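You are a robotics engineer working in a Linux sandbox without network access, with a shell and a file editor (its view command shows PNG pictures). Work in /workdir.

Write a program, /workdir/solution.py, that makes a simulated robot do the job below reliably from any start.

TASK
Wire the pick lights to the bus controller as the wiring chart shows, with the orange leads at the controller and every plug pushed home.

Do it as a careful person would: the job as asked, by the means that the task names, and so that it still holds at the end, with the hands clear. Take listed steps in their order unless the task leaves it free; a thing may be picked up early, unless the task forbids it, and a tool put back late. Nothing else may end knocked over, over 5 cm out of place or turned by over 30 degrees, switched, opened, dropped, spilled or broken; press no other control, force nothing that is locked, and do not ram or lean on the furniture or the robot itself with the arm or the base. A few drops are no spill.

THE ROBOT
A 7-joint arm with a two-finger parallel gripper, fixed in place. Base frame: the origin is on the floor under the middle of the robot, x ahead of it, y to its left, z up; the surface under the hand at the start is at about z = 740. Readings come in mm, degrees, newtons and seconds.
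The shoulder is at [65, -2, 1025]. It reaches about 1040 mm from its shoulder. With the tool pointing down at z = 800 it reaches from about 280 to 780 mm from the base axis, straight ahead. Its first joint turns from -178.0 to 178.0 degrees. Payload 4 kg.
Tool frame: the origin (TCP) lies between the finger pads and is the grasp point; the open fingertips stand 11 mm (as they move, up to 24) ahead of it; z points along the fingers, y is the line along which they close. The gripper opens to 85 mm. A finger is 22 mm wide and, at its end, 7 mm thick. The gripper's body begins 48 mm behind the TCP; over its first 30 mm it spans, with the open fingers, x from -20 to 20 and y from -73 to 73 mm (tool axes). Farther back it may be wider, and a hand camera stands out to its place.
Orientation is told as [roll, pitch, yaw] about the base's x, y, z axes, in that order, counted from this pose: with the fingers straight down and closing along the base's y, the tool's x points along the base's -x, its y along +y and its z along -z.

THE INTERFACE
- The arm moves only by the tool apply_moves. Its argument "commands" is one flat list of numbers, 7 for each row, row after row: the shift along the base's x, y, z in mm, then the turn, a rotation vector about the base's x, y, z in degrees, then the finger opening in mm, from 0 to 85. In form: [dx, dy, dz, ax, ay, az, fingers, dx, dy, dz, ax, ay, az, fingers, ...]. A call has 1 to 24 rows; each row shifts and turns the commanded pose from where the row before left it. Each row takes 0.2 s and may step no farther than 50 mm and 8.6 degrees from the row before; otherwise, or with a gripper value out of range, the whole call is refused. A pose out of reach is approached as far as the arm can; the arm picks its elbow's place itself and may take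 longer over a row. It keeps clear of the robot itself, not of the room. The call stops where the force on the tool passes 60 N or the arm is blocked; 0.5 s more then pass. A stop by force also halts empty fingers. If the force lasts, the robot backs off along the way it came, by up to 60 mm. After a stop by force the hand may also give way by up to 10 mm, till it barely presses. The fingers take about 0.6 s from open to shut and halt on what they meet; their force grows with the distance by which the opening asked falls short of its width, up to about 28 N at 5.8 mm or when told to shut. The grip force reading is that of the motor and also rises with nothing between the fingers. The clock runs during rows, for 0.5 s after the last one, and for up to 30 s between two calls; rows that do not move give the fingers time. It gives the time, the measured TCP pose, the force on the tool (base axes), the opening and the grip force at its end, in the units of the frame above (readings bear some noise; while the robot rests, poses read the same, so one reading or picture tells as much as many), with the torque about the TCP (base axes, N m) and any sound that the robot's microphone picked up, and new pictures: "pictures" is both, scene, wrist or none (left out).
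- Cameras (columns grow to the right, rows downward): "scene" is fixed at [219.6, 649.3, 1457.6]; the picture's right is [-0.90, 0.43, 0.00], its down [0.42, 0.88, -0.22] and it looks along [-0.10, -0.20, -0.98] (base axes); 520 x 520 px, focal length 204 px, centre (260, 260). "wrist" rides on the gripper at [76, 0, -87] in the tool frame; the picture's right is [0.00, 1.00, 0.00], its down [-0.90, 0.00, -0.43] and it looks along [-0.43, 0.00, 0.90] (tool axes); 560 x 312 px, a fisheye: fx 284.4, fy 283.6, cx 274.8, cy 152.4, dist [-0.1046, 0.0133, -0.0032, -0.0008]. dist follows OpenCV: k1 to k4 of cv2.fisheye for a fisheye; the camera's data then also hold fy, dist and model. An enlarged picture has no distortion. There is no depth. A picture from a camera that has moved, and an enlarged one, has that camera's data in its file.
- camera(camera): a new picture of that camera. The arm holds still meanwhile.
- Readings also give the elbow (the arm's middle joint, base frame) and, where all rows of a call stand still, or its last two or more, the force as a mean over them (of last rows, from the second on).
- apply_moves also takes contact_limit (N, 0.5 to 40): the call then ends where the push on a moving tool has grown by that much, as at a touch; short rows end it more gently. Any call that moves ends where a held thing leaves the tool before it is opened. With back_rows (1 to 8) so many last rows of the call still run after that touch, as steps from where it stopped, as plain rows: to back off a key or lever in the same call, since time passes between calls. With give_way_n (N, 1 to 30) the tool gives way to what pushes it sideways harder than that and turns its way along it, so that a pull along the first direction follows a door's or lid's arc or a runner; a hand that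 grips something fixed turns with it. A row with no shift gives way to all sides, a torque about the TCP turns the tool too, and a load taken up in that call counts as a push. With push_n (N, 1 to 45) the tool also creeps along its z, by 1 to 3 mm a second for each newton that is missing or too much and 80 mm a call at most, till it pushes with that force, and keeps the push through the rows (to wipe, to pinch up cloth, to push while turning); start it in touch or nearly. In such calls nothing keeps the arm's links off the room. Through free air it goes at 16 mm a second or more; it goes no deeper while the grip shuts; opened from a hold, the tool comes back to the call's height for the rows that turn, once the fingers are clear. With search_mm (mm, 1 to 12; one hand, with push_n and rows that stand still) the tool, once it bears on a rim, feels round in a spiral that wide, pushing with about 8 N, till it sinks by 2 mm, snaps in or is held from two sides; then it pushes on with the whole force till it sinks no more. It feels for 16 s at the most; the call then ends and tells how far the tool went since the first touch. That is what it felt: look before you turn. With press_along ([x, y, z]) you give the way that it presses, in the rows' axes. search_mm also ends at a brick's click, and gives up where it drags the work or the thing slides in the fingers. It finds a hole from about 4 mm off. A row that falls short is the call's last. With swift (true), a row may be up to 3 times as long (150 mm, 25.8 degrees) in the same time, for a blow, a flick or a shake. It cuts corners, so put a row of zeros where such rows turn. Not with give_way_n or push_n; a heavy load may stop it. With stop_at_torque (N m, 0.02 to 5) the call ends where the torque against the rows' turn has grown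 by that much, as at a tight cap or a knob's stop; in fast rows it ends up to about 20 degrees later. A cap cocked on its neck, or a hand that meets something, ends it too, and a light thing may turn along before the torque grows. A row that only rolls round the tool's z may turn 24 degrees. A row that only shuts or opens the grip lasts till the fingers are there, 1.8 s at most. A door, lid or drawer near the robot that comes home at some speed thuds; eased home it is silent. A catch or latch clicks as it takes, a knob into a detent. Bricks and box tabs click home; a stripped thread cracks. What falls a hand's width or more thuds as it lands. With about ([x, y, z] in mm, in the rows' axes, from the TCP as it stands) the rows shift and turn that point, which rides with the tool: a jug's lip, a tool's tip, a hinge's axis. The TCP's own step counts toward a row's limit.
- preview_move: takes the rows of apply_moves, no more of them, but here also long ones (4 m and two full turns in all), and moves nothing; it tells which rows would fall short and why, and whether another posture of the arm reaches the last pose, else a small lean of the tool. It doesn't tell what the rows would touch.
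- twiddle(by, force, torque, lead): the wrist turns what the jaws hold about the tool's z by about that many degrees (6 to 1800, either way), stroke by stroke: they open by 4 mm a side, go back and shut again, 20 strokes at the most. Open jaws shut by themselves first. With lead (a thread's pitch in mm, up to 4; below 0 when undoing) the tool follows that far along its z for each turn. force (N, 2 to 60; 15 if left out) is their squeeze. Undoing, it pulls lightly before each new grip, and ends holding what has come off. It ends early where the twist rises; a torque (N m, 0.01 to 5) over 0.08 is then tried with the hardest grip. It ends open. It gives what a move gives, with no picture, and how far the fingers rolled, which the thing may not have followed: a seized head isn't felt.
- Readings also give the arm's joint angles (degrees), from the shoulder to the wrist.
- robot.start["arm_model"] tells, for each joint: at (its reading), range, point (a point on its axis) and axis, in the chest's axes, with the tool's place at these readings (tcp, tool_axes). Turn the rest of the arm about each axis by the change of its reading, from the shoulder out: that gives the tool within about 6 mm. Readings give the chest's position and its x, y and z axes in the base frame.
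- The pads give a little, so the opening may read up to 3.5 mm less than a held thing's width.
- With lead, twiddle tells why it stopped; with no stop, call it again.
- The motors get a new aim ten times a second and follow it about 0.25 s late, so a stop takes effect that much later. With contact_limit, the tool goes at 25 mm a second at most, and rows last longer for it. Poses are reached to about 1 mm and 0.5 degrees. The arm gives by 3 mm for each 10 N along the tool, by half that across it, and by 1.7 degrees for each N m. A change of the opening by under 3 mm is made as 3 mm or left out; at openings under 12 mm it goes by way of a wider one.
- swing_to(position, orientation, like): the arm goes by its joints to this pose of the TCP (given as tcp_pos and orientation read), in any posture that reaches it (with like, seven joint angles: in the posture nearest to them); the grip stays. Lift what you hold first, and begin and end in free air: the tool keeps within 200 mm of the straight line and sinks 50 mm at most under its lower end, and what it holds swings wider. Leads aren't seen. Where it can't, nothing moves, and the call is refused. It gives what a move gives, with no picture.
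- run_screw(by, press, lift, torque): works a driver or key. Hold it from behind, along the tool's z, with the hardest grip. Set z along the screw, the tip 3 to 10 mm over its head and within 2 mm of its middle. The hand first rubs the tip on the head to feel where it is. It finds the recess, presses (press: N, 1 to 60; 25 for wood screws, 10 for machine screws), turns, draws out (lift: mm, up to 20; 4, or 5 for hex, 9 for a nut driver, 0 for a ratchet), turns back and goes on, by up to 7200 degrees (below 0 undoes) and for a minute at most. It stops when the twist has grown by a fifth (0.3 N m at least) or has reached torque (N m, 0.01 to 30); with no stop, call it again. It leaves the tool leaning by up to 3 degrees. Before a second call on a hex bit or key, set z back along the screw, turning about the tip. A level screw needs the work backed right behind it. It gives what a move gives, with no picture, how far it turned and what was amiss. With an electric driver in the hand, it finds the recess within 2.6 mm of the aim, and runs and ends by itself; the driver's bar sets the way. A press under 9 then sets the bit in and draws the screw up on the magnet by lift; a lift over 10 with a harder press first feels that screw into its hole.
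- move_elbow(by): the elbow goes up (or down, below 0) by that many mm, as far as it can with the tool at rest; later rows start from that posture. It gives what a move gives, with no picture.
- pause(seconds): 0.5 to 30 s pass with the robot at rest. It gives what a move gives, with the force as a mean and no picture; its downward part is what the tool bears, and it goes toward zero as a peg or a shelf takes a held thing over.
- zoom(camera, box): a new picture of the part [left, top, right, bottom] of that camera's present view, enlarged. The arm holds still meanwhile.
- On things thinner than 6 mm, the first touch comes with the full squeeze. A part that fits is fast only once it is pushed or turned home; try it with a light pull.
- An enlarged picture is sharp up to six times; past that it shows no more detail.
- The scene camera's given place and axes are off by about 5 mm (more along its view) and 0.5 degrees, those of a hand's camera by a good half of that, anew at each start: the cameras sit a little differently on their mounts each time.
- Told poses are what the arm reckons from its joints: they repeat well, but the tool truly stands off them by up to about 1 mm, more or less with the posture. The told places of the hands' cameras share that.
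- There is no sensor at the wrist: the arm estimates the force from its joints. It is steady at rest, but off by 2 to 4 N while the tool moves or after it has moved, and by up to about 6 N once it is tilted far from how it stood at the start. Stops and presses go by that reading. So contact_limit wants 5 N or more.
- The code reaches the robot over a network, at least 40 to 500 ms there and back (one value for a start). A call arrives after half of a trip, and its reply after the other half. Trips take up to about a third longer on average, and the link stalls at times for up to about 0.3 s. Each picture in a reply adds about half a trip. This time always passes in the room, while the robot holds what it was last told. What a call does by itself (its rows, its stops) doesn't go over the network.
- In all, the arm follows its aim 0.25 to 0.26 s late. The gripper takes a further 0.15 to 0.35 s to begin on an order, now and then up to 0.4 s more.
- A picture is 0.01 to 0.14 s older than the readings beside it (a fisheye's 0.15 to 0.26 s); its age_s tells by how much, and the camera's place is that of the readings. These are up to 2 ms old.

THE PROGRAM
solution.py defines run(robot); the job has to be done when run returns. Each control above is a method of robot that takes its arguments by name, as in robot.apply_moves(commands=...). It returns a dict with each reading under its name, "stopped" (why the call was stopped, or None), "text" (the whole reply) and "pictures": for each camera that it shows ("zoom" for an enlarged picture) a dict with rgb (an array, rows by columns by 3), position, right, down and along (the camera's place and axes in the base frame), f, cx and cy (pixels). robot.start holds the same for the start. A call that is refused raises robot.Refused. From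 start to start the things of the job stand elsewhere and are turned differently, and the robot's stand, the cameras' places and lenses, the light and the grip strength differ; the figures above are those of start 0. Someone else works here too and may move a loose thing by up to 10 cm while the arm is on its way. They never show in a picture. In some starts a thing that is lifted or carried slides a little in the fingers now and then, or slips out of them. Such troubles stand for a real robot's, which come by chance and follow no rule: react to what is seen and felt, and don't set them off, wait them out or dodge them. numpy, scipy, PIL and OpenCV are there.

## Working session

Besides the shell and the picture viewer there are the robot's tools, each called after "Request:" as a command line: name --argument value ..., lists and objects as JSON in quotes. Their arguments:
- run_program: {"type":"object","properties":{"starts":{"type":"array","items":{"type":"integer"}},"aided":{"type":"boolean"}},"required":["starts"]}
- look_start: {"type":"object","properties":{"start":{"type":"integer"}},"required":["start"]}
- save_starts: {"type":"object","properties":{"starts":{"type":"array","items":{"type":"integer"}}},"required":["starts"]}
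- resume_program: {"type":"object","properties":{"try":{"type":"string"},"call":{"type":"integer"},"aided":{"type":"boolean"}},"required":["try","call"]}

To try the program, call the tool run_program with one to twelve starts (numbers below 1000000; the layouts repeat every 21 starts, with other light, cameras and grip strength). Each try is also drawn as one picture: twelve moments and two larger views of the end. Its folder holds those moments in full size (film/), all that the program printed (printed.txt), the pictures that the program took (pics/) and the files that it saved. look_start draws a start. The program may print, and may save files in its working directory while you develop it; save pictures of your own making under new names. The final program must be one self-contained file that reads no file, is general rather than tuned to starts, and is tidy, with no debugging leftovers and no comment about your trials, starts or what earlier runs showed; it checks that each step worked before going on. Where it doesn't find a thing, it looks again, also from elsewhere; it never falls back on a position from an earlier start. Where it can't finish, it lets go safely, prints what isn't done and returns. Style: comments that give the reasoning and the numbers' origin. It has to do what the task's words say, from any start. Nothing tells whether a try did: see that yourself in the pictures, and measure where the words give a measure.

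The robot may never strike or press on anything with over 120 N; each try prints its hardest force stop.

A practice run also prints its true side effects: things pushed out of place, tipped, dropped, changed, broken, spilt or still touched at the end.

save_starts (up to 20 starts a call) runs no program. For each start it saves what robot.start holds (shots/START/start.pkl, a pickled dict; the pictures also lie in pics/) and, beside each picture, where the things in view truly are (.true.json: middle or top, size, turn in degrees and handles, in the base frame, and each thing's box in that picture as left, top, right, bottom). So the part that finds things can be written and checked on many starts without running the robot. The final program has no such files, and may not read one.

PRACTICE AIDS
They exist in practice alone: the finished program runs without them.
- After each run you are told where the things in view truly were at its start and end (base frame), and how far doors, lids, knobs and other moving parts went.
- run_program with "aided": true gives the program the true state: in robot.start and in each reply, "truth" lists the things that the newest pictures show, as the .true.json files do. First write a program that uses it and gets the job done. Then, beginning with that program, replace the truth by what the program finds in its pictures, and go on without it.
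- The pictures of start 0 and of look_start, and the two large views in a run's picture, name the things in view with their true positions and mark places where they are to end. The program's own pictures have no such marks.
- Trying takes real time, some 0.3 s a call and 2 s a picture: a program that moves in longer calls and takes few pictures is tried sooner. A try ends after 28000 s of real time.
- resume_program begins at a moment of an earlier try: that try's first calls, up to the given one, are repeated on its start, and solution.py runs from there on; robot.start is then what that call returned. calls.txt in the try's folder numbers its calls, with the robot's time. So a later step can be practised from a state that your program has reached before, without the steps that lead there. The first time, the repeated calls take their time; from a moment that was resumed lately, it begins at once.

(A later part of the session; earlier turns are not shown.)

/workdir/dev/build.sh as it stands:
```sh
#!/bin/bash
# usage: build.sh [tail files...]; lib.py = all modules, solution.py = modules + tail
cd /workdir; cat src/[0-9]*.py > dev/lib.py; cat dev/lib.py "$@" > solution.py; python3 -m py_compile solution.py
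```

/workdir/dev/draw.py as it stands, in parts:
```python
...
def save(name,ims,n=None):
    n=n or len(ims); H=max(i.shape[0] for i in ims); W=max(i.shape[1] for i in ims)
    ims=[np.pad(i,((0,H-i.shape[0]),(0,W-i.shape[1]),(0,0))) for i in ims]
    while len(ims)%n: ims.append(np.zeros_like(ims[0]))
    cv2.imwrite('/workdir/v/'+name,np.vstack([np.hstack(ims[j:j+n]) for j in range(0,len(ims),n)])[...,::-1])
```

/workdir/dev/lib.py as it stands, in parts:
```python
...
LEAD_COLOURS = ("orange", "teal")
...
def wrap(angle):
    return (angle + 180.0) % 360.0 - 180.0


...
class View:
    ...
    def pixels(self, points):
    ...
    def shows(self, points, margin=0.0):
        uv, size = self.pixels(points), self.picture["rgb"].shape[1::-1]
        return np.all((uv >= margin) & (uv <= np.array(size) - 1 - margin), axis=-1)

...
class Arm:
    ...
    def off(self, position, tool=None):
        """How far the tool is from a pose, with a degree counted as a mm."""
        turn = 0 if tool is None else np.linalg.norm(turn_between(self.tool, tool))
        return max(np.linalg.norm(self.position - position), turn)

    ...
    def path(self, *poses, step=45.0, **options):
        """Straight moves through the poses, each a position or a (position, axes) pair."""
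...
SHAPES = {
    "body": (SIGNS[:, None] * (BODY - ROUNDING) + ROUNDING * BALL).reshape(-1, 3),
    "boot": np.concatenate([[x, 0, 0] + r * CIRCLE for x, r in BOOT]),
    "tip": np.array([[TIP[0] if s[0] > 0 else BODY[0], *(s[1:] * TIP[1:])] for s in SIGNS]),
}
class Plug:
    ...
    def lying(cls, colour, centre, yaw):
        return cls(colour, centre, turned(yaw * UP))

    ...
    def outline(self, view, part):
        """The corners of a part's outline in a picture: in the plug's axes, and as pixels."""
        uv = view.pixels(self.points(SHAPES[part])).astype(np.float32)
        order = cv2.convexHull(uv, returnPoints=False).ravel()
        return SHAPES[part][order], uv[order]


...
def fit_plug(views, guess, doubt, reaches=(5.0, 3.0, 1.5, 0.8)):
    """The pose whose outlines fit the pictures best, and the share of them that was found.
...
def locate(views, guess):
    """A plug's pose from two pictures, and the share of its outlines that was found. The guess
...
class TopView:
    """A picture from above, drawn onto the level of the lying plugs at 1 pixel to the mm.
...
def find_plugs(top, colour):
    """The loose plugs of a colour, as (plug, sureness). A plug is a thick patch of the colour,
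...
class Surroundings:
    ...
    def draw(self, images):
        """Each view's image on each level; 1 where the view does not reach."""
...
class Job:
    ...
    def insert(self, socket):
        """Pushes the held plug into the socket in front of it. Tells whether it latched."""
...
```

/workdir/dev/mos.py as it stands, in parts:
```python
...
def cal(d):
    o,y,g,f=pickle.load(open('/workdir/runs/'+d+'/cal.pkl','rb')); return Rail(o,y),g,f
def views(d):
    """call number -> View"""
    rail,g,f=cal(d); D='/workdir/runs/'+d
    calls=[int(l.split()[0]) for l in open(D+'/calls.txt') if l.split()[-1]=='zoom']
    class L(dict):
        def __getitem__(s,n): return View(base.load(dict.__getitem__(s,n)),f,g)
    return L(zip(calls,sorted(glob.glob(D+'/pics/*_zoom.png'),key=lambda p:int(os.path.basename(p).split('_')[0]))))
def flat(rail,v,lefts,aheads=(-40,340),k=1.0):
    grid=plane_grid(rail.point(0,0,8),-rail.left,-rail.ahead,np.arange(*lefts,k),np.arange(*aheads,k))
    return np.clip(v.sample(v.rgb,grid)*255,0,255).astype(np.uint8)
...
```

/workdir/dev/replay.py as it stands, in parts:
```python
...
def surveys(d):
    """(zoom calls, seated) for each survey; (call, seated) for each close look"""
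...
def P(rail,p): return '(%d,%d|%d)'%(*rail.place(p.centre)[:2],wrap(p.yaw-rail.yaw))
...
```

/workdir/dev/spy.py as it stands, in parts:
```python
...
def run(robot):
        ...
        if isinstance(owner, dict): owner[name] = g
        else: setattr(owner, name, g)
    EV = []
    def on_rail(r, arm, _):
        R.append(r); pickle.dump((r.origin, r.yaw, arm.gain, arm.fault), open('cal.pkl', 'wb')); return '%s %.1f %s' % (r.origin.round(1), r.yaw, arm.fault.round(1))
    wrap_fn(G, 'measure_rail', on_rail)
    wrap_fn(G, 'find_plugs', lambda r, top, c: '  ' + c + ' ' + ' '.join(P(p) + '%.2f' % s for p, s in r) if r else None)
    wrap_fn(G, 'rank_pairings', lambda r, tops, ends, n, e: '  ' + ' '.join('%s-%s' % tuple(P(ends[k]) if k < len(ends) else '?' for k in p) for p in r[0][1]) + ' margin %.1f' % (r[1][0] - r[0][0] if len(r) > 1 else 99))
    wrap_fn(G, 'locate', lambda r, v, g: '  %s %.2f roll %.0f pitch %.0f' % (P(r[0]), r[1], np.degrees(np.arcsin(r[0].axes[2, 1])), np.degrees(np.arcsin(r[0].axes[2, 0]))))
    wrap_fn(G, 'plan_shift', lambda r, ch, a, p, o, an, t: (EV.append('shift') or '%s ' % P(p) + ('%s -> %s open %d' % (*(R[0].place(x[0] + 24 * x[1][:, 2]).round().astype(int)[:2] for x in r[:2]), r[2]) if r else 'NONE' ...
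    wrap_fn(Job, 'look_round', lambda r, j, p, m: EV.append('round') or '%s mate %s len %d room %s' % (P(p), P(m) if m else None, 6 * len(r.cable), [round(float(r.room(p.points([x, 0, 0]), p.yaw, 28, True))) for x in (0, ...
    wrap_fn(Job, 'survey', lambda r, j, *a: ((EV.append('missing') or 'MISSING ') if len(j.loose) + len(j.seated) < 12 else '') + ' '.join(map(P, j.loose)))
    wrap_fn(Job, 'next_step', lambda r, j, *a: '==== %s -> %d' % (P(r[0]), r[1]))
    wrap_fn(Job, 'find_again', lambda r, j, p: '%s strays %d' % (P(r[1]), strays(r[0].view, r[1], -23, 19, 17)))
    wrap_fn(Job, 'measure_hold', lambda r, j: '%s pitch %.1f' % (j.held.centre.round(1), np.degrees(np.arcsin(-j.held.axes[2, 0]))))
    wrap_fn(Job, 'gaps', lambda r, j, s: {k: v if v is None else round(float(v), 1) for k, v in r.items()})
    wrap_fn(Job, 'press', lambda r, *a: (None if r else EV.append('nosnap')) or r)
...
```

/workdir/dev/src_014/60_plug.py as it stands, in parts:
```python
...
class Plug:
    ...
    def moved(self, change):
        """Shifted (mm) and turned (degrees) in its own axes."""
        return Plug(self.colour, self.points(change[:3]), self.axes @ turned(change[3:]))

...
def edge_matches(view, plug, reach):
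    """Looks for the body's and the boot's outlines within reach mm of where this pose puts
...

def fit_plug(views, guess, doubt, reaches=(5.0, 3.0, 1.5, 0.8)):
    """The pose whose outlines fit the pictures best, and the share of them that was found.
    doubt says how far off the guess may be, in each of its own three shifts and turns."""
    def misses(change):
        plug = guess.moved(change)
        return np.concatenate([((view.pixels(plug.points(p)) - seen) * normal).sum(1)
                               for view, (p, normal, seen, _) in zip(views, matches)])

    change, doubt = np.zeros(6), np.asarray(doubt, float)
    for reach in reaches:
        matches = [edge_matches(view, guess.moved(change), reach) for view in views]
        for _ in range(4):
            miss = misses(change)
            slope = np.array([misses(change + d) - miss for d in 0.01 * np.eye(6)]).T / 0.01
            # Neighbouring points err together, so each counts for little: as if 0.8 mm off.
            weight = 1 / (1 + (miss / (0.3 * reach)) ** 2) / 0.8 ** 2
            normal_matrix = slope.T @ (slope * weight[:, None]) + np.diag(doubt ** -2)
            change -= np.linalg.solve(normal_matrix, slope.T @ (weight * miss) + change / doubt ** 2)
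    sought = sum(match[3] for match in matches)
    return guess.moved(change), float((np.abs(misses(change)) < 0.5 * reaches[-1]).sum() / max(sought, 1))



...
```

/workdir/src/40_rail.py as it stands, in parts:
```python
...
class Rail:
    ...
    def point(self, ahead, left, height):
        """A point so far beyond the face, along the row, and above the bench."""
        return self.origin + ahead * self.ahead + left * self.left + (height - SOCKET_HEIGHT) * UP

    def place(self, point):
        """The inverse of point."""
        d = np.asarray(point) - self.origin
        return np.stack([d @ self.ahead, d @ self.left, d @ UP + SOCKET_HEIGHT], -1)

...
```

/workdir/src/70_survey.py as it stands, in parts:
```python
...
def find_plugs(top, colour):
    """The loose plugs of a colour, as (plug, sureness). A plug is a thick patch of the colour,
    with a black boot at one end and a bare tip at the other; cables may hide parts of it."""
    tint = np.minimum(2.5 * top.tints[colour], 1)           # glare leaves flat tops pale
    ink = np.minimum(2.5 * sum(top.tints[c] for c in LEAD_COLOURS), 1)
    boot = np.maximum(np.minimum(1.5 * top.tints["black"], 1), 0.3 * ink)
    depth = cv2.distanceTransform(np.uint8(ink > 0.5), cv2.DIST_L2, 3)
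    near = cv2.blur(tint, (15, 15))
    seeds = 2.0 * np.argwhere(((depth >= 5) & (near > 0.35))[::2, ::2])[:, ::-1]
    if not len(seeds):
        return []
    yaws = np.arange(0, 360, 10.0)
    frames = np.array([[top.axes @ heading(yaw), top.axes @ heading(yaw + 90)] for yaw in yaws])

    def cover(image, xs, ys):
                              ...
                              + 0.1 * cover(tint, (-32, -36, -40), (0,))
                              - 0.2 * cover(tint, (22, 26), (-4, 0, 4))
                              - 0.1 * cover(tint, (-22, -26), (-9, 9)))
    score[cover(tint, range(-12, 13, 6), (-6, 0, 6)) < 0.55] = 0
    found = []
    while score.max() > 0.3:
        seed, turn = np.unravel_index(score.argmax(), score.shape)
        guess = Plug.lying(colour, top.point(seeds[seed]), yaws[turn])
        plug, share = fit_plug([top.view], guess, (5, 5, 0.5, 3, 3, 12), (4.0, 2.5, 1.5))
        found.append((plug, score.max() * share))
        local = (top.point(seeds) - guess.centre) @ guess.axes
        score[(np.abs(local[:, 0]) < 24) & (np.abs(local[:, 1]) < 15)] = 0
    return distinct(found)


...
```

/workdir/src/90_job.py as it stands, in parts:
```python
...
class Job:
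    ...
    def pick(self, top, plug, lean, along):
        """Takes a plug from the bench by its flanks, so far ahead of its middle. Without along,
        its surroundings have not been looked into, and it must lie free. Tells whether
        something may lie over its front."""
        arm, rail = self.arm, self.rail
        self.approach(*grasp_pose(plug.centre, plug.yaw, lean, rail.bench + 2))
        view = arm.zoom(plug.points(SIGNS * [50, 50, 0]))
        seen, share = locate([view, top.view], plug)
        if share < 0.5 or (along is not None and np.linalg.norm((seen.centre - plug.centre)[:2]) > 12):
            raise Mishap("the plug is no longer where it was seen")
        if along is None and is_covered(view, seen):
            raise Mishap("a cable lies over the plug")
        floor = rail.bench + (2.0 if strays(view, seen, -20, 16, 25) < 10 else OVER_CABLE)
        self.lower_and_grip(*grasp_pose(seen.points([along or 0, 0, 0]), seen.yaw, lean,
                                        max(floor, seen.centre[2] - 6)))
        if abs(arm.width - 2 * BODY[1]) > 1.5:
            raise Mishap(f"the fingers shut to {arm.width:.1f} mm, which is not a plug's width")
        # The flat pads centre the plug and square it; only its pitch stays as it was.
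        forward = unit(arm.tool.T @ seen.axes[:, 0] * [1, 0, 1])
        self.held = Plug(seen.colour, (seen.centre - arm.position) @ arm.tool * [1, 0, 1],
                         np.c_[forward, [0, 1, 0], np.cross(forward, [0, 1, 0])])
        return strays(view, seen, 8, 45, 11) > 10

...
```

```bash
cd /workdir && cat dev/draw.py dev/base.py | head -60; cat > dev/t7.py <<'EOF'
import sys; sys.path.insert(0,'/workdir/dev')
from mos import *
def picks(d):
    """(find_again zoom, locate zoom, plug as found again, logged line)"""
    out=[]; z=[]; fa=None
    for l in open('/workdir/runs/%s/dev.txt'%d):
        m=re.match(r'   #(\d+) zoom',l)
        if m: z.append(int(m.group(1)))
        elif l.startswith('find_again'):
            a,b,h,y=map(float,re.match(r'find_again \((-?\d+),(-?\d+),(-?\d+)\|(-?\d+)\)',l).groups()); fa=(z[-1],a,b,h,y)
        elif l.startswith('next_step'): sock=int(re.search(r'-> (\d+)',l).group(1))
        elif l.startswith('locate'): out.append((fa,z[-1],'orange' if sock in (0,1,3,4) else 'teal',l.strip()))
    return out
def overlay(v,plug,k=1.0,half=45):
    im=np.ascontiguousarray(v.picture['rgb']).copy(); s=3
    im=cv2.resize(im,None,fx=s,fy=s,interpolation=cv2.INTER_CUBIC)
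    for part in SHAPES:
        uv=plug.outline(v,part)[1]; cv2.polylines(im,[np.int32(np.rint((uv+0.5)*s-0.5))],True,(255,0,255),1,cv2.LINE_AA)
    c=v.pixels(plug.centre)*s; r=half*v.focal[0]/np.linalg.norm(plug.centre-v.origin)*s
    M=np.float32([[200/r,0,200-200/r*c[0]],[0,200/r,200-200/r*c[1]]])
    return np.ascontiguousarray(cv2.warpAffine(im,M,(400,400),flags=cv2.INTER_AREA)[::-1,::-1])
if __name__=='__main__':
    ims=[]
    for a in sys.argv[1:]:
        d,cs=a.split(':'); rail,g,f=cal(d); V=views(d)
        for (n0,A,B,H,Y),n1,col,line in picks(d):
            if n1 in map(int,cs.split(',')):
                guess=Plug.lying(col,rail.point(A,B,8),rail.yaw+Y)
                p,s=locate([V[n1],V[n0]],guess); print(line, '|', rail.place(p.centre).round(1), s)
                q,s=fit_plug([V[n1],V[n0]],guess,(5,5,0.5,2,2,10)); print('   flat', rail.place(q.centre).round(1), s)
                ims+=[overlay(V[n1],p),overlay(V[n0],p),overlay(V[n1],q),overlay(V[n0],q)]
    draw.save('a.png',ims,4)
EOF
python dev/t7.py 015_start9:61; for r in runs/01[45]_*; do dev/ev $(basename $r) '^locate' 100 | sed 's/[(),|]/ /g' | awk -v r=$(basename $r) '$5>11||$7<0.56{print r,$0}'; done
```

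```text
from lib import *
import lib
def overlay(v,plugs,k=2,crop=None):
    im=cv2.resize(v.picture['rgb'],None,fx=k,fy=k,interpolation=cv2.INTER_CUBIC)
    for p in plugs:
        for part in lib.SHAPES: cv2.polylines(im,[np.round((p.outline(v,part)[1]*k+(k-1)/2)*16).astype(np.int32)],True,(255,0,0),1,cv2.LINE_AA,4)
    if crop:
        u=(v.pixels(plugs[0].centre)*k).astype(int); w,h=crop; im=np.pad(im,((2000,2000),(2000,2000),(0,0)))
        im=im[u[1]+2000-h//2:u[1]+2000+h//2,u[0]+2000-w//2:u[0]+2000+w//2]
    return im
def save(name,ims,n=None):
    n=n or len(ims); H=max(i.shape[0] for i in ims); W=max(i.shape[1] for i in ims)
    ims=[np.pad(i,((0,H-i.shape[0]),(0,W-i.shape[1]),(0,0))) for i in ims]
    while len(ims)%n: ims.append(np.zeros_like(ims[0]))
    cv2.imwrite('/workdir/v/'+name,np.vstack([np.hstack(ims[j:j+n]) for j in range(0,len(ims),n)])[...,::-1])
import numpy as np, cv2, pickle, json
from scipy.spatial.transform import Rotation as Rot
R0=np.diag([-1.,1.,-1.])
def Rof(o): return Rot.from_euler('xyz',o,degrees=True).as_matrix()@R0
def rays(p,uv):
    uv=np.atleast_2d(np.asarray(uv,float))
    x=(uv[:,0]-p['cx'])/p['f']; y=(uv[:,1]-p['cy'])/p.get('fy',p['f'])
    if p.get('model')=='fisheye':
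        td=np.hypot(x,y); t=td.copy(); k=p['dist']
        for _ in range(10):
            t2=t*t
            t-= (t*(1+t2*(k[0]+t2*(k[1]+t2*(k[2]+t2*k[3]))))-td)/(1+t2*(3*k[0]+t2*(5*k[1]+t2*(7*k[2]+9*t2*k[3]))))
        s=np.sin(t)/np.maximum(td,1e-9); d=np.c_[x*s,y*s,np.cos(t)]
    else:
        d=np.c_[x,y,np.ones_like(x)]; d/=np.linalg.norm(d,axis=1)[:,None]
    return d@np.array([p['right'],p['down'],p['along']])
def proj(p,P):
    P=np.asarray(P,float); c=(P-np.asarray(p['position']))@np.array([p['right'],p['down'],p['along']]).T
    if p.get('model')=='fisheye':
        r=np.hypot(c[...,0],c[...,1]); t=np.arctan2(r,c[...,2]); k=p['dist']; t2=t*t
        s=t*(1+t2*(k[0]+t2*(k[1]+t2*(k[2]+t2*k[3]))))/np.maximum(r,1e-9)
    else: s=1/c[...,2]
    return np.stack([p['cx']+p['f']*c[...,0]*s,p['cy']+p.get('fy',p['f'])*c[...,1]*s],-1)
def onz(p,uv,z):
    d=rays(p,uv); o=np.asarray(p['position']); return o+d*((z-o[2])/d[:,2])[:,None]
def tri(obs):
    A=np.zeros((3,3)); b=np.zeros(3)
    for p,uv in obs:
        d=rays(p,uv)[0]; M=np.eye(3)-np.outer(d,d); A+=M; b+=M@np.asarray(p['position'])
    return np.linalg.solve(A,b)
def load(f):
    p=json.load(open(f[:-4]+'.json')); p['rgb']=cv2.imread(f)[...,::-1].copy(); return p
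locate   (-80,232,16|33) 0.64 roll 0 pitch 11 | [-80.3 232.1  15.9] 0.6413043478260869
   flat [-80.7 231.7   7.9] 0.6164874551971327
014_start2 #106 locate    -90 49 9 34  0.55 roll 4 pitch 1 
014_start2 #152 locate    -34 -164 9 12  0.53 roll -4 pitch 1 
014_start8 #363 locate    -96 -94 13 33  0.89 roll -0 pitch -15 
015_start12 #177 locate    -76 304 17 42  0.61 roll -1 pitch 5 
015_start12 #197 locate    -75 306 15 43  0.67 roll -1 pitch 5 
015_start2 #275 locate    2 325 12 -11  0.67 roll -0 pitch 6 
015_start6 #109 locate    -63 227 9 34  0.55 roll -0 pitch 1 
015_start6 #178 locate    -77 301 15 41  0.66 roll -1 pitch 7 
015_start6 #333 locate    -55 -322 9 -31  0.52 roll -5 pitch 1 
015_start8 #58 locate    -63 32 9 -32  0.46 roll -7 pitch 1 
015_start9 #61 locate    -80 232 16 33  0.64 roll 0 pitch 11 
015_start9 #104 locate    -35 272 18 23  0.57 roll 0 pitch 8 
```

View /workdir/v/a.png

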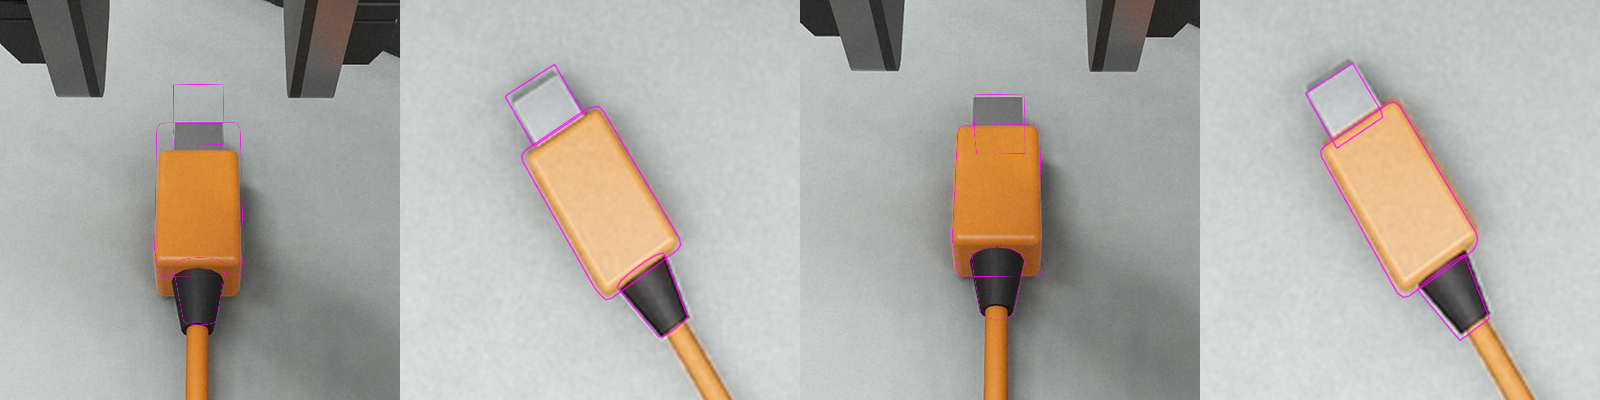

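```bash
cd /workdir && cat > dev/t8.py <<'EOF'
import sys; sys.path.insert(0,'/workdir/dev')
from t7 import *
from multiprocessing import Pool
def locate2(view,top,guess):
    sight = top.origin - guess.centre
    best=None
    for raised in (0, 7, 14, 22, 30):
        start = Plug(guess.colour, guess.centre + sight * raised / sight[2], guess.axes)
        fitted = fit_plug([view], start, (5, 5, 2, 6, 8, 10))
        if best is None or fitted[1] > best[1]+0.05: best = fitted
        if best[1] > 0.75: break
    return best
def one(d):
    try: rail,g,f=cal(d)
    except FileNotFoundError: return []
    V=views(d); out=[]
    for (n0,A,B,H,Y),n1,col,line in picks(d):
        guess=Plug.lying(col,rail.point(A,B,8),rail.yaw+Y); v,t=V[n1],V[n0]
        row=[]
        for p,s in (locate([v,t],guess),locate2(v,t,guess)):
            row+=[*rail.place(p.centre),wrap(p.yaw-rail.yaw),np.degrees(np.arcsin(p.axes[2,1])),np.degrees(np.arcsin(p.axes[2,0])),s]
        out.append((d,n1,row))
    return out
if __name__=='__main__':
    ds=[os.path.basename(p) for p in sorted(glob.glob('/workdir/runs/01[45]_*'))]
    R=sum(Pool(8).map(one,ds),[]); T=np.array([r[2] for r in R]); np.set_printoptions(suppress=True,linewidth=200,precision=2)
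    for k in (0,7): print(np.percentile(T[:,[k+2,k+4,k+5,k+6]],[0,2,10,50,90,98,100],axis=0).T)
    print(np.percentile(T[:,7:11]-T[:,:4],[0,2,10,50,90,98,100],axis=0).T)
    for d,n,r in R:
        r=np.array(r)
        if np.abs(r[7:10]-r[:3]).max()>2.2 or r[13]<0.7 or abs(r[12])>5: print(d,n,r[:7].round(1),r[6].round(2),r[7:].round(1),r[13].round(2))
EOF
nproc; time python dev/t8.py
```

```text
2
[[  5.37   6.48   7.31   8.37   9.69  14.15  16.65]
 [ -7.07  -4.87  -2.03  -0.08   2.04   3.7    6.43]
 [-14.91  -2.66  -0.04   0.86   1.97   5.38  14.71]
 [  0.46   0.57   0.69   0.87   0.95   0.96   0.97]]
[[  6.93   7.1    7.42   8.02   9.27   9.79   9.97]
 [ -0.7   -0.35  -0.18   0.01   0.23   0.4    4.04]
 [-13.87  -2.94   0.18   0.5    0.88   1.11   1.25]
 [  0.71   0.82   0.88   0.95   0.96   0.96   0.96]]
[[-2.72 -1.4  -0.79  0.17  0.89  1.42  1.79]
 [-2.1  -1.25 -0.55  0.02  0.61  1.27  1.98]
 [-8.17 -5.22 -1.42 -0.34  1.14  2.02  4.2 ]
 [-1.36 -0.84 -0.35  0.03  0.5   0.93  2.1 ]]
014_start0 315 [-52.5 289.    6.4  33.9   4.1   3.    0.7] 0.72 [-53.9 287.5   9.2  33.    0.2   0.5   0.9] 0.91
014_start19 153 [ -51.1 -218.2   14.1    3.    -0.    12.6    0.6] 0.57 [ -50.4 -218.8    8.1    1.8    0.     0.5    1. ] 0.96
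014_start19 223 [-11.2 371.    6.5 -15.3  -1.5   1.5   0.7] 0.67 [-13.8 371.7   8.3 -15.3   0.    0.5   0.9] 0.89
014_start4 222 [-93.5 250.9  14.2  13.2  -0.7  14.7   0.7] 0.69 [-94.  251.    9.3  13.6  -0.1   0.9   0.9] 0.94
014_start8 325 [-96.3 -84.9  10.8  43.    0.7  -6.1   0.8] 0.81 [-94.9 -83.8   8.9  43.   -0.1  -7.1   0.9] 0.88
014_start8 363 [-96.4 -94.8  12.8  33.8  -0.3 -14.9   0.9] 0.89 [-94.6 -93.5  10.   33.7   0.2 -13.9   0.9] 0.91
015_start12 177 [-76.3 304.7  16.7  42.9  -0.2   2.6   0.6] 0.65 [-75.9 305.8   8.5  43.5  -0.1   0.5   0.9] 0.91
015_start12 197 [-75.7 306.2  15.1  43.4  -1.    5.4   0.7] 0.66 [-76.1 306.    8.5  43.6  -0.1   0.6   0.9] 0.91
015_start14 274 [-74.2 302.8   6.7  42.8   1.7   2.2   0.8] 0.81 [-75.5 301.5   9.   42.6  -0.1   0.7   0.9] 0.9
015_start15 268 [-27.8 310.8   6.6 -29.   -6.1   3.8   0.8] 0.85 [-29.6 312.4   9.8 -28.2   0.    1.    0.9] 0.95
015_start2 275 [  1.3 325.8  14.6 -12.   -1.4   5.5   0.6] 0.61 [  1.1 326.1   9.  -10.9   0.1   1.2   0.9] 0.86
015_start2 318 [-77.2 318.2   5.9  54.1   5.5   3.9   0.8] 0.78 [-78.2 316.1   9.3  53.5   0.1   0.5   0.9] 0.92
015_start6 155 [-27.2 318.7   5.4 -15.2  -6.    5.1   0.8] 0.77 [-30.  319.6   9.6 -14.6   0.    0.9   0.9] 0.95
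015_start6 178 [-77.2 301.   15.3  41.9  -1.    6.    0.7] 0.66 [-76.9 301.7   9.3  42.4  -0.2   0.6   0.9] 0.87
015_start8 170 [-91.2 315.1  11.3  50.   -0.8   5.    0.8] 0.78 [-91.2 315.1   8.8  50.1  -0.1   0.4   0.9] 0.95
015_start8 193 [ -87.6 -127.7    9.8    4.7    0.3   -0.6    0.8] 0.79 [ -86.  -127.3    7.5    5.1    0.1    0.4    1. ] 0.96
015_start9 61 [-80.3 232.1  15.9  33.6  -0.3  12.1   0.6] 0.64 [-81.3 231.7   8.4  33.    0.    0.5   0.9] 0.92
015_start9 207 [-106.8  324.5   11.3  -32.9   -0.5    5.4    0.8] 0.76 [-107.1  324.9    7.9  -32.3    0.1    0.6    0.9] 0.95
015_start9 376 [-104.  -287.9    9.2  -54.9    0.7   -1.1    0.8] 0.78 [-103.4 -289.6    6.9  -55.5    0.1    0.4    0.9] 0.93
real	0m12.012s
user	0m21.892s
sys	0m1.549s
```

```bash
cd /workdir && python - <<'EOF'
import re
p='src/60_plug.py'; s=open(p).read()
i=s.index('\n\n\ndef locate')
s=s[:i].rstrip('\n')+'''


def best_fit(view, guesses, doubt):
    """Like fit_plug, from one guess after another till one fits well. A later guess has to fit
    clearly better than an earlier one."""
    best = None
    for guess in guesses:
        fitted = fit_plug(view, guess, doubt)
        if best is None or fitted[1] > best[1] + 0.05:
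            best = fitted
        if best[1] > 0.8:
            break
    return best


def locate(view, guess, eye):
    """A plug's pose in a close picture, and the share of its outlines that was found. The guess
    has it on the bench as seen from eye, but it may lie on other leads."""
    sight = (eye - guess.centre) / (eye - guess.centre)[2]
    return best_fit(view, (Plug(guess.colour, guess.centre + raised * sight, guess.axes)
                           for raised in (0, 7, 14, 22, 30)), (5, 5, 2, 6, 8, 10))
'''
old=s[s.index('def fit_plug'):s.index('def best_fit')]
new='''def fit_plug(view, guess, doubt, reaches=(5.0, 3.0, 1.5, 0.8)):
    """The pose whose outlines fit the picture best, and the share of them that was found.
    doubt says how far off the guess may be, in each of its own three shifts and turns."""
    def misses(change):
        return ((view.pixels(guess.moved(change).points(points)) - seen) * normals).sum(1)

    change, doubt = np.zeros(6), np.asarray(doubt, float)
    for reach in reaches:
        points, normals, seen, sought = edge_matches(view, guess.moved(change), reach)
        for _ in range(4):
            miss = misses(change)
            slope = np.array([misses(change + d) - miss for d in 0.01 * np.eye(6)]).T / 0.01
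            # Neighbouring points err together, so each counts for little: as if 0.8 mm off.
            weight = 1 / (1 + (miss / (0.3 * reach)) ** 2) / 0.8 ** 2
            matrix = slope.T @ (slope * weight[:, None]) + np.diag(doubt ** -2)
            change -= np.linalg.solve(matrix, slope.T @ (weight * miss) + change / doubt ** 2)
    found = (np.abs(misses(change)) < 0.5 * reaches[-1]).sum()
    return guess.moved(change), found / max(sought, 1)


'''
s=s.replace(old,new); open(p,'w').write(s)
for p in ('src/70_survey.py','src/90_job.py'):
    s=open(p).read()
    s=s.replace('fit_plug([top.view], ','fit_plug(top.view, ').replace('fit_plug([view], ','fit_plug(view, ').replace('locate([view, top.view], plug)','locate(view, plug, top.view.origin)')
    open(p,'w').write(s)
EOF
sed -i "s/wrap_fn(G, 'locate', lambda r, v, g:/wrap_fn(G, 'locate', lambda r, v, g, e:/" dev/spy.py; dev/build.sh dev/spy.py; grep -n -v "^find_plugs" runs/015_start2/dev.txt | sed -n '/#6[0-9] /,/#8[0-9] /p' | cut -c1-130 | head -40; grep -n -B14 -A6 "pop" runs/015_start2/dev.txt | cut -c1-140
```

```text
71:   #60 zoom
72:locate   (-75,184,9|-20) 0.87 roll -4 pitch 2 
73:   #61 t88 apply -85.2 188.0 52.3 F -1 -0 1 w 28.1 0.1 J 51 54 -32 79 -133 -51 -75 
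74:   #62 t90 apply -80.8 185.9 29.3 F -1 -0 -0 w 28.1 0.0 J 51 56 -31 79 -132 -49 -76 
75:   #63 t91 apply -80.7 185.8 29.5 F -1 -1 -0 w 18.8 34.9 J 51 56 -31 79 -132 -49 -76 
76:   #64 t93 apply -83.9 187.7 90.1 F -1 -0 -1 w 18.8 34.9 J 50 52 -34 77 -135 -56 -73 
77:   #65 t94 apply -69.9 126.8 90.6 F -1 1 0 w 18.8 34.9 J 37 53 -42 79 -133 -54 -45 
78:   #66 t96 apply -43.3 127.1 57.1 F -1 0 0 w 18.8 34.7 J 39 58 -40 74 -132 -54 -44 
79:   #67 zoom
80:measure_hold [-0.9 -0.4 20.8] pitch -11.8 
81:   #68 t98 apply -36.8 127.2 56.2 F -2 0 0 w 18.8 34.8 J 39 58 -40 74 -131 -52 -45 
82:   #69 t100 apply -31.2 127.7 57.3 F -31 -5 10 w 18.8 36.1 J 39 60 -41 69 -133 -56 -41 
83:   #70 t101 apply -29.0 127.5 57.1 F 2 0 1 w 18.8 35.4 J 39 59 -40 72 -131 -53 -44  heard: snap
84:press False 
85:   #71 t102 apply -31.1 127.5 56.3 F -2 0 1 w 28.1 0.1 J 39 59 -40 73 -131 -53 -44  heard: pop
86:   #72 t104 apply -46.8 126.6 135.1 F -1 1 -1 w 28.1 0.2 J 37 52 -44 73 -135 -60 -42 
87:   #73 t106 apply -21.6 199.7 174.6 F -0 -0 -0 w 28.1 0.1 J 49 57 -44 50 -138 -77 -38 
88:   #74 zoom
89:   #75 t107 apply -56.3 149.8 197.7 F -1 1 -0 w 28.1 0.1 J 38 41 -44 82 -131 -52 -51 
90:   #76 zoom
91:gaps {0: -0.5, 3: None} 
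92:   #77 t109 apply -112.7 269.9 299.1 F -1 0 1 w 28.1 0.1 J 57 48 -47 45 -143 -93 -44 
93:   #78 zoom
96:   #79 t112 apply -113.6 1.0 300.0 F -2 0 -1 w 28.1 0.0 J 21 38 -51 66 -148 -83 -22 
97:   #80 zoom
71-   #60 zoom
72-locate   (-75,184,9|-20) 0.87 roll -4 pitch 2 
73-   #61 t88 apply -85.2 188.0 52.3 F -1 -0 1 w 28.1 0.1 J 51 54 -32 79 -133 -51 -75 
74-   #62 t90 apply -80.8 185.9 29.3 F -1 -0 -0 w 28.1 0.0 J 51 56 -31 79 -132 -49 -76 
75-   #63 t91 apply -80.7 185.8 29.5 F -1 -1 -0 w 18.8 34.9 J 51 56 -31 79 -132 -49 -76 
76-   #64 t93 apply -83.9 187.7 90.1 F -1 -0 -1 w 18.8 34.9 J 50 52 -34 77 -135 -56 -73 
77-   #65 t94 apply -69.9 126.8 90.6 F -1 1 0 w 18.8 34.9 J 37 53 -42 79 -133 -54 -45 
78-   #66 t96 apply -43.3 127.1 57.1 F -1 0 0 w 18.8 34.7 J 39 58 -40 74 -132 -54 -44 
79-   #67 zoom
80-measure_hold [-0.9 -0.4 20.8] pitch -11.8 
81-   #68 t98 apply -36.8 127.2 56.2 F -2 0 0 w 18.8 34.8 J 39 58 -40 74 -131 -52 -45 
82-   #69 t100 apply -31.2 127.7 57.3 F -31 -5 10 w 18.8 36.1 J 39 60 -41 69 -133 -56 -41 
83-   #70 t101 apply -29.0 127.5 57.1 F 2 0 1 w 18.8 35.4 J 39 59 -40 72 -131 -53 -44  heard: snap
84-press False 
85:   #71 t102 apply -31.1 127.5 56.3 F -2 0 1 w 28.1 0.1 J 39 59 -40 73 -131 -53 -44  heard: pop
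86-   #72 t104 apply -46.8 126.6 135.1 F -1 1 -1 w 28.1 0.2 J 37 52 -44 73 -135 -60 -42 
87-   #73 t106 apply -21.6 199.7 174.6 F -0 -0 -0 w 28.1 0.1 J 49 57 -44 50 -138 -77 -38 
88-   #74 zoom
89-   #75 t107 apply -56.3 149.8 197.7 F -1 1 -0 w 28.1 0.1 J 38 41 -44 82 -131 -52 -51 
90-   #76 zoom
91-gaps {0: -0.5, 3: None} 
```

```bash
cd /workdir && for r in runs/01[45]_*; do grep -B9 -A3 "^press False" $r/dev.txt | grep -v -e zoom -e find_pl | sed 's/ J .*[0-9] //' | awk -v r=$(basename $r) '/^measure_hold/{h=$0; n=0} /^   #/{a[n++]=$1" "$4" "$5" "$6" F"$8","$9","$10} /^press False/{printf "%s %s |",r,h; for(i=0;i<n;i++) printf " %s;",a[i]; print ""}'; done | cut -c1-260
```

```text
014_start2  | #393 -56.2 272.9 128.3 F-2,0,1; #394 -52.5 272.9 76.0 F-3,1,1; #395 -49.2 272.6 53.3 F-1,0,0; #396 -49.1 272.6 53.3 F-1,0,0; #397 -47.4 273.9 52.0 F-17,-4,2; #398 -47.2 274.1 51.8 F-26,-7,5; #399 -46.6 274.2 51.5 F-33,-9,6; #400 -46.4 274.1 51.4 
014_start8 measure_hold [-4.  -0.1 32.5] pitch -15.7  | #951 -44.2 -272.4 67.3 F-0,-0,-0; #952 -38.6 -272.9 66.3 F-31,3,9; #953 -39.9 -272.3 65.5 F-6,-1,0;
014_start8 measure_hold [-5.9  0.  35. ] pitch -13.3  | #956 -45.5 -272.6 68.9 F-1,-2,1; #957 -37.7 -273.1 69.4 F-30,-0,9; #958 -37.0 -273.4 69.1 F-30,0,10; #959 -36.6 -273.8 68.0 F-30,1,11; #960 -35.6 -274.4 68.3 F-30,2,12; #961 -36.7 -274.3 67.7 F-8,-5,1;
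014_start8 measure_hold [-5.9  0.  35. ] pitch -13.3  | #956 -45.5 -272.6 68.9 F-1,-2,1; #957 -37.7 -273.1 69.4 F-30,-0,9; #958 -37.0 -273.4 69.1 F-30,0,10; #959 -36.6 -273.8 68.0 F-30,1,11; #960 -35.6 -274.4 68.3 F-30,2,12; #961 -36.7 -274.3 67.7 F-8,-5,1; #9
015_start12 measure_hold [ 1.2  0.7 24.7] pitch -7.6  | #205 -33.7 272.5 61.3 F1,-0,-0; #206 -29.3 273.9 61.6 F-31,-8,9; #207 -30.3 272.9 60.9 F-2,-0,1;
015_start2 measure_hold [-0.9 -0.4 20.8] pitch -11.8  | #68 -36.8 127.2 56.2 F-2,0,0; #69 -31.2 127.7 57.3 F-31,-5,10; #70 -29.0 127.5 57.1 F2,0,1;
015_start6 measure_hold [-1.6  1.6 22.4] pitch -11.4  | #66 -37.7 -74.7 57.9 F1,1,1; #67 -34.0 -75.2 59.1 F-33,3,10; #68 -34.9 -75.6 57.8 F-3,0,-1;
015_start6 measure_hold [-1.7  1.4 21.1] pitch -11.4  | #317 -37.7 -174.7 56.3 F-1,1,-2; #318 -33.8 -175.8 56.2 F-29,3,6; #319 -34.9 -175.4 55.7 F-4,0,-3;
015_start9 measure_hold [ 1.3  0.4 21.8] pitch 4.4  | #69 -29.4 272.6 57.5 F0,-1,0; #70 -22.2 273.8 57.1 F-16,-4,3; #71 -25.6 271.6 58.3 F-0,-0,-1;
015_start9 measure_hold [ 1.5  0.5 22.8] pitch 3.4  | #74 -28.6 272.8 59.8 F-0,-0,-1; #75 -18.8 275.2 60.0 F-33,-12,3; #76 -18.7 275.1 60.0 F-34,-12,4; #77 -18.6 275.0 59.9 F-35,-10,4; #78 -18.7 275.0 59.9 F-37,-9,4; #79 -22.9 270.6 58.3 F1,-1,-1;
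015_start9 measure_hold [ 3.7  0.3 23.7] pitch -13.4  | #82 -33.5 273.1 61.8 F0,-1,-0; #83 -15.6 274.2 61.6 F-8,-1,2; #84 -15.2 274.4 61.5 F-13,-3,3; #85 -15.1 274.7 61.4 F-20,-5,5; #86 -14.8 274.9 61.5 F-27,-9,7; #87 -15.8 273.1 60.8 F-3,0,2;
015_start9 measure_hold [ 1.9  0.2 26.3] pitch -9.5  | #112 -34.6 273.0 62.4 F-1,-1,-1; #113 -14.1 273.7 61.7 F-2,-0,0; #114 -13.8 273.6 61.8 F-10,-3,2; #115 -13.6 273.7 61.9 F-16,-5,4; #116 -13.5 273.8 62.0 F-22,-8,6; #117 -14.1 273.7 61.7 F-2,-1,0;
```

```bash
cd /workdir && W=230 dev/ev 015_start15 '^survey|next_step|MISHAP|plan_shift|gaps|look_round' 70 | awk '/MISSING/{c=3} c>0{print; c--}' | head -30; echo; W=200 dev/ev 015_start8 'next_step|MISHAP|plan_shift|find_again|^locate' 12
```

```text
#194 survey MISSING (-27,311,8|-28) (4,369,8|-28) (-147,62,8|25) (-128,-352,8|-59) 
#200 survey MISSING (-30,310,8|-31) (2,369,8|-28) (-147,61,8|25) (-128,-352,8|-60) 
#212 gaps {0: None, 1: 0.2, 2: None, 3: None, 4: 0.2, 5: 0.1, 6: -0.4, 7: None, 8: -0.2, 9: -0.4, 10: None, 11: -1.1} 
#218 survey (-28,311,8|-27) (2,369,8|-27) (-128,-351,8|-59) (-146,61,8|26) (-176,119,8|23) 
#241 survey MISSING (-28,309,8|-28) (2,367,8|-28) (-147,61,8|25) 
#247 survey MISSING (-29,310,8|-26) (0,369,8|-32) (-147,61,8|25) 
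#257 gaps {0: None, 1: -0.3, 2: None, 3: None, 4: -0.1, 5: 0.0, 6: -0.3, 7: None, 8: -0.0, 9: -0.6, 10: -0.9, 11: -1.0} 
#263 survey (-28,311,8|-27) (2,369,8|-27) (-146,61,8|25) (-176,120,8|22) 
#286 survey MISSING (-69,293,8|38) (-148,61,8|25) 
#292 survey MISSING (-69,294,8|38) (-147,61,8|26) 
#304 gaps {0: None, 1: 0.1, 2: None, 3: -0.8, 4: 0.4, 5: 0.1, 6: -0.1, 7: None, 8: -0.1, 9: -0.3, 10: -0.6, 11: -0.5} 
#310 survey (-70,294,8|37) (-146,61,8|25) (-176,121,8|22) 

#30 next_step ==== (-67,92,8|0) -> 2 [1.1s]
#32 find_again (-67,93,8|0) strays 0 
#35 locate   (-67,93,9|0) 0.87 roll 0 pitch 0 
#53 next_step ==== (-63,32,8|-30) -> 7 [1.2s]
#55 find_again (-63,31,8|-30) strays 0 
#58 locate   (-63,32,9|-32) 0.46 roll -7 pitch 1 
#58 MISHAP in pick the plug is no longer where it was seen
#65 next_step ==== (-63,32,8|-30) -> 7 [1.1s]
#67 find_again (-62,32,8|-30) strays 0 
#77 locate   (-62,32,9|-30) 0.92 roll 0 pitch 1 
#95 next_step ==== (-73,194,8|26) -> 4 [0.9s]
#97 find_again (-72,193,8|27) strays 0 
```

```bash
cd /workdir && python - <<'EOF'
import sys; sys.path.insert(0,'dev')
from replay import *
d='015_start15'; rail,g,f=cal(d); V=views(d); S,C=surveys(d)
ims=[]
for z,seated in S:
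    if z[-1] in (194,200,218):
        for n in z:
            top=TopView(V[n],rail,seated)
            if not V[n].shows(rail.point(-176,120,8),30): continue
            print(n,[P(rail,p)+'%.2f'%s for p,s in find_plugs(top,'teal')])
            ims.append(flat(rail,V[n],(-200,0),(80,280),0.5))
draw.save('a.png',ims,4)
EOF
```

```text
192 ['(-147,62|25)0.95']
194 ['(-146,61|28)1.00']
198 ['(-147,61|25)0.92']
216 ['(-148,62|26)0.83', '(-128,-352|-59)0.81', '(-176,119|23)0.48']
218 ['(-146,61|26)0.93']
```

View /workdir/v/a.png

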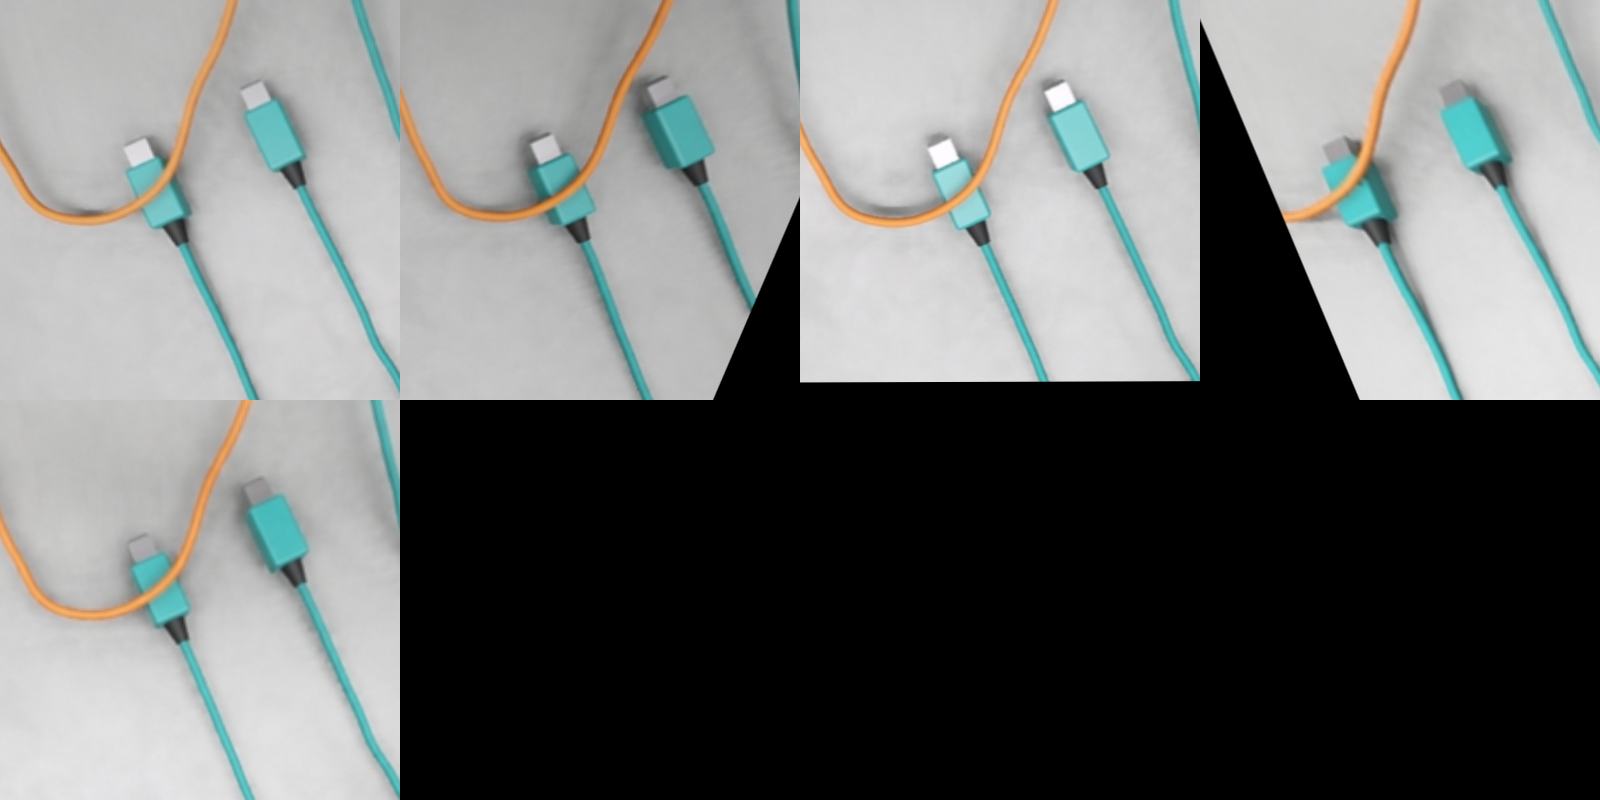

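```bash
cd /workdir && R=$(cd runs; ls -d 015_* | grep -v start4) && (python dev/replay.py $R > /tmp/before.txt &
python - <<'EOF'
p='src/70_survey.py'; s=open(p).read()
s=s.replace('''    ink = np.minimum(2.5 * sum(top.tints[c] for c in LEAD_COLOURS), 1)
''','''    ink = np.minimum(2.5 * sum(top.tints[c] for c in LEAD_COLOURS), 1)
    ink = cv2.morphologyEx(ink, cv2.MORPH_CLOSE, np.ones((3, 3)))   # the two colours blend to grey
''')
open(p,'w').write(s)
EOF
sleep 5; dev/build.sh dev/spy.py; python dev/replay.py $R > /tmp/after.txt; wait); wc -l /tmp/before.txt /tmp/after.txt; cut -c1-170 /tmp/before.txt | head -30; echo; cut -c1-170 /tmp/after.txt | head -30
```

```text
  24 /tmp/before.txt
  13 /tmp/after.txt
  37 total
12 [49, 51, 53] teal want 7 got 7 weak (-184,-50|-5)0.43 extra
12 [247, 249, 251, 261, 263] teal want 5 got 7 weak extra (-128,42|51)0.79 (-107,71|43)0.73
15 [121, 123, 125] teal want 6 got 6 weak (-175,119|25)0.24 extra
15 [144, 146, 148] teal want 5 got 5 weak (-174,119|25)0.21 extra
15 [190, 192, 194] teal want 3 got 2 weak extra
15 [196, 198, 200] teal want 3 got 2 weak extra
15 [214, 216, 218] orange want 2 got 2 weak (2,369|-27)0.40 extra
15 [214, 216, 218] teal want 3 got 3 weak (-176,119|23)0.31 extra
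15 [237, 239, 241] teal want 2 got 1 weak extra
15 [243, 245, 247] teal want 2 got 1 weak extra
15 [259, 261, 263] orange want 2 got 2 weak (2,369|-27)0.41 extra
15 [259, 261, 263] teal want 2 got 2 weak (-176,120|22)0.28 extra
15 [282, 284, 286] teal want 2 got 1 weak extra
15 [288, 290, 292] teal want 2 got 1 weak extra
15 [306, 308, 310] teal want 2 got 2 weak (-176,121|22)0.29 extra
15 [329, 331, 333] teal want 2 got 2 weak (-175,118|25)0.37 extra
15 [337, 340, 342, 352] teal want 2 got 3 weak extra (-175,120|24)0.31
16 [150, 152, 154, 164, 166, 168] teal want 5 got 6 weak extra (-125,-10|43)0.70
2 [226, 229, 231, 243, 245, 247] teal want 3 got 4 weak extra (-153,91|70)0.61
6 [131, 134, 136, 146, 148, 150] orange want 2 got 3 weak extra (0,317|-9)0.45
6 [228, 230, 232, 242, 244] teal want 5 got 6 weak extra (-31,-363|40)0.71
7 [150, 153, 155, 165, 167, 169] orange want 3 got 4 weak extra (-84,123|-32)0.56
7 [305, 308, 311, 321] teal want 1 got 2 weak extra (-158,17|15)0.80
8 [215, 217, 219, 229, 231] teal want 5 got 6 weak extra (-69,-41|22)0.59

12 [49, 51, 53] teal want 7 got 7 weak (-184,-50|-5)0.43 extra
12 [247, 249, 251, 261, 263] teal want 5 got 7 weak extra (-128,42|51)0.79 (-107,71|43)0.73
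15 [214, 216, 218] orange want 2 got 2 weak (2,369|-27)0.40 extra
15 [259, 261, 263] orange want 2 got 2 weak (2,369|-27)0.41 extra
15 [288, 290, 292] teal want 2 got 2 weak (-176,119|24)0.37 extra
15 [337, 340, 342, 352] teal want 2 got 3 weak extra (-176,120|24)0.68
16 [150, 152, 154, 164, 166, 168] teal want 5 got 6 weak extra (-125,-10|43)0.70
2 [226, 229, 231, 243, 245, 247] teal want 3 got 4 weak extra (-153,91|70)0.61
6 [131, 134, 136, 146, 148, 150] orange want 2 got 3 weak extra (0,317|-9)0.45
6 [228, 230, 232, 242, 244] teal want 5 got 6 weak extra (-31,-363|40)0.71
7 [150, 153, 155, 165, 167, 169] orange want 3 got 4 weak extra (-84,123|-32)0.56
7 [305, 308, 311, 321] teal want 1 got 2 weak extra (-158,17|15)0.80
8 [215, 217, 219, 229, 231] teal want 5 got 6 weak extra (-69,-41|22)0.59
```

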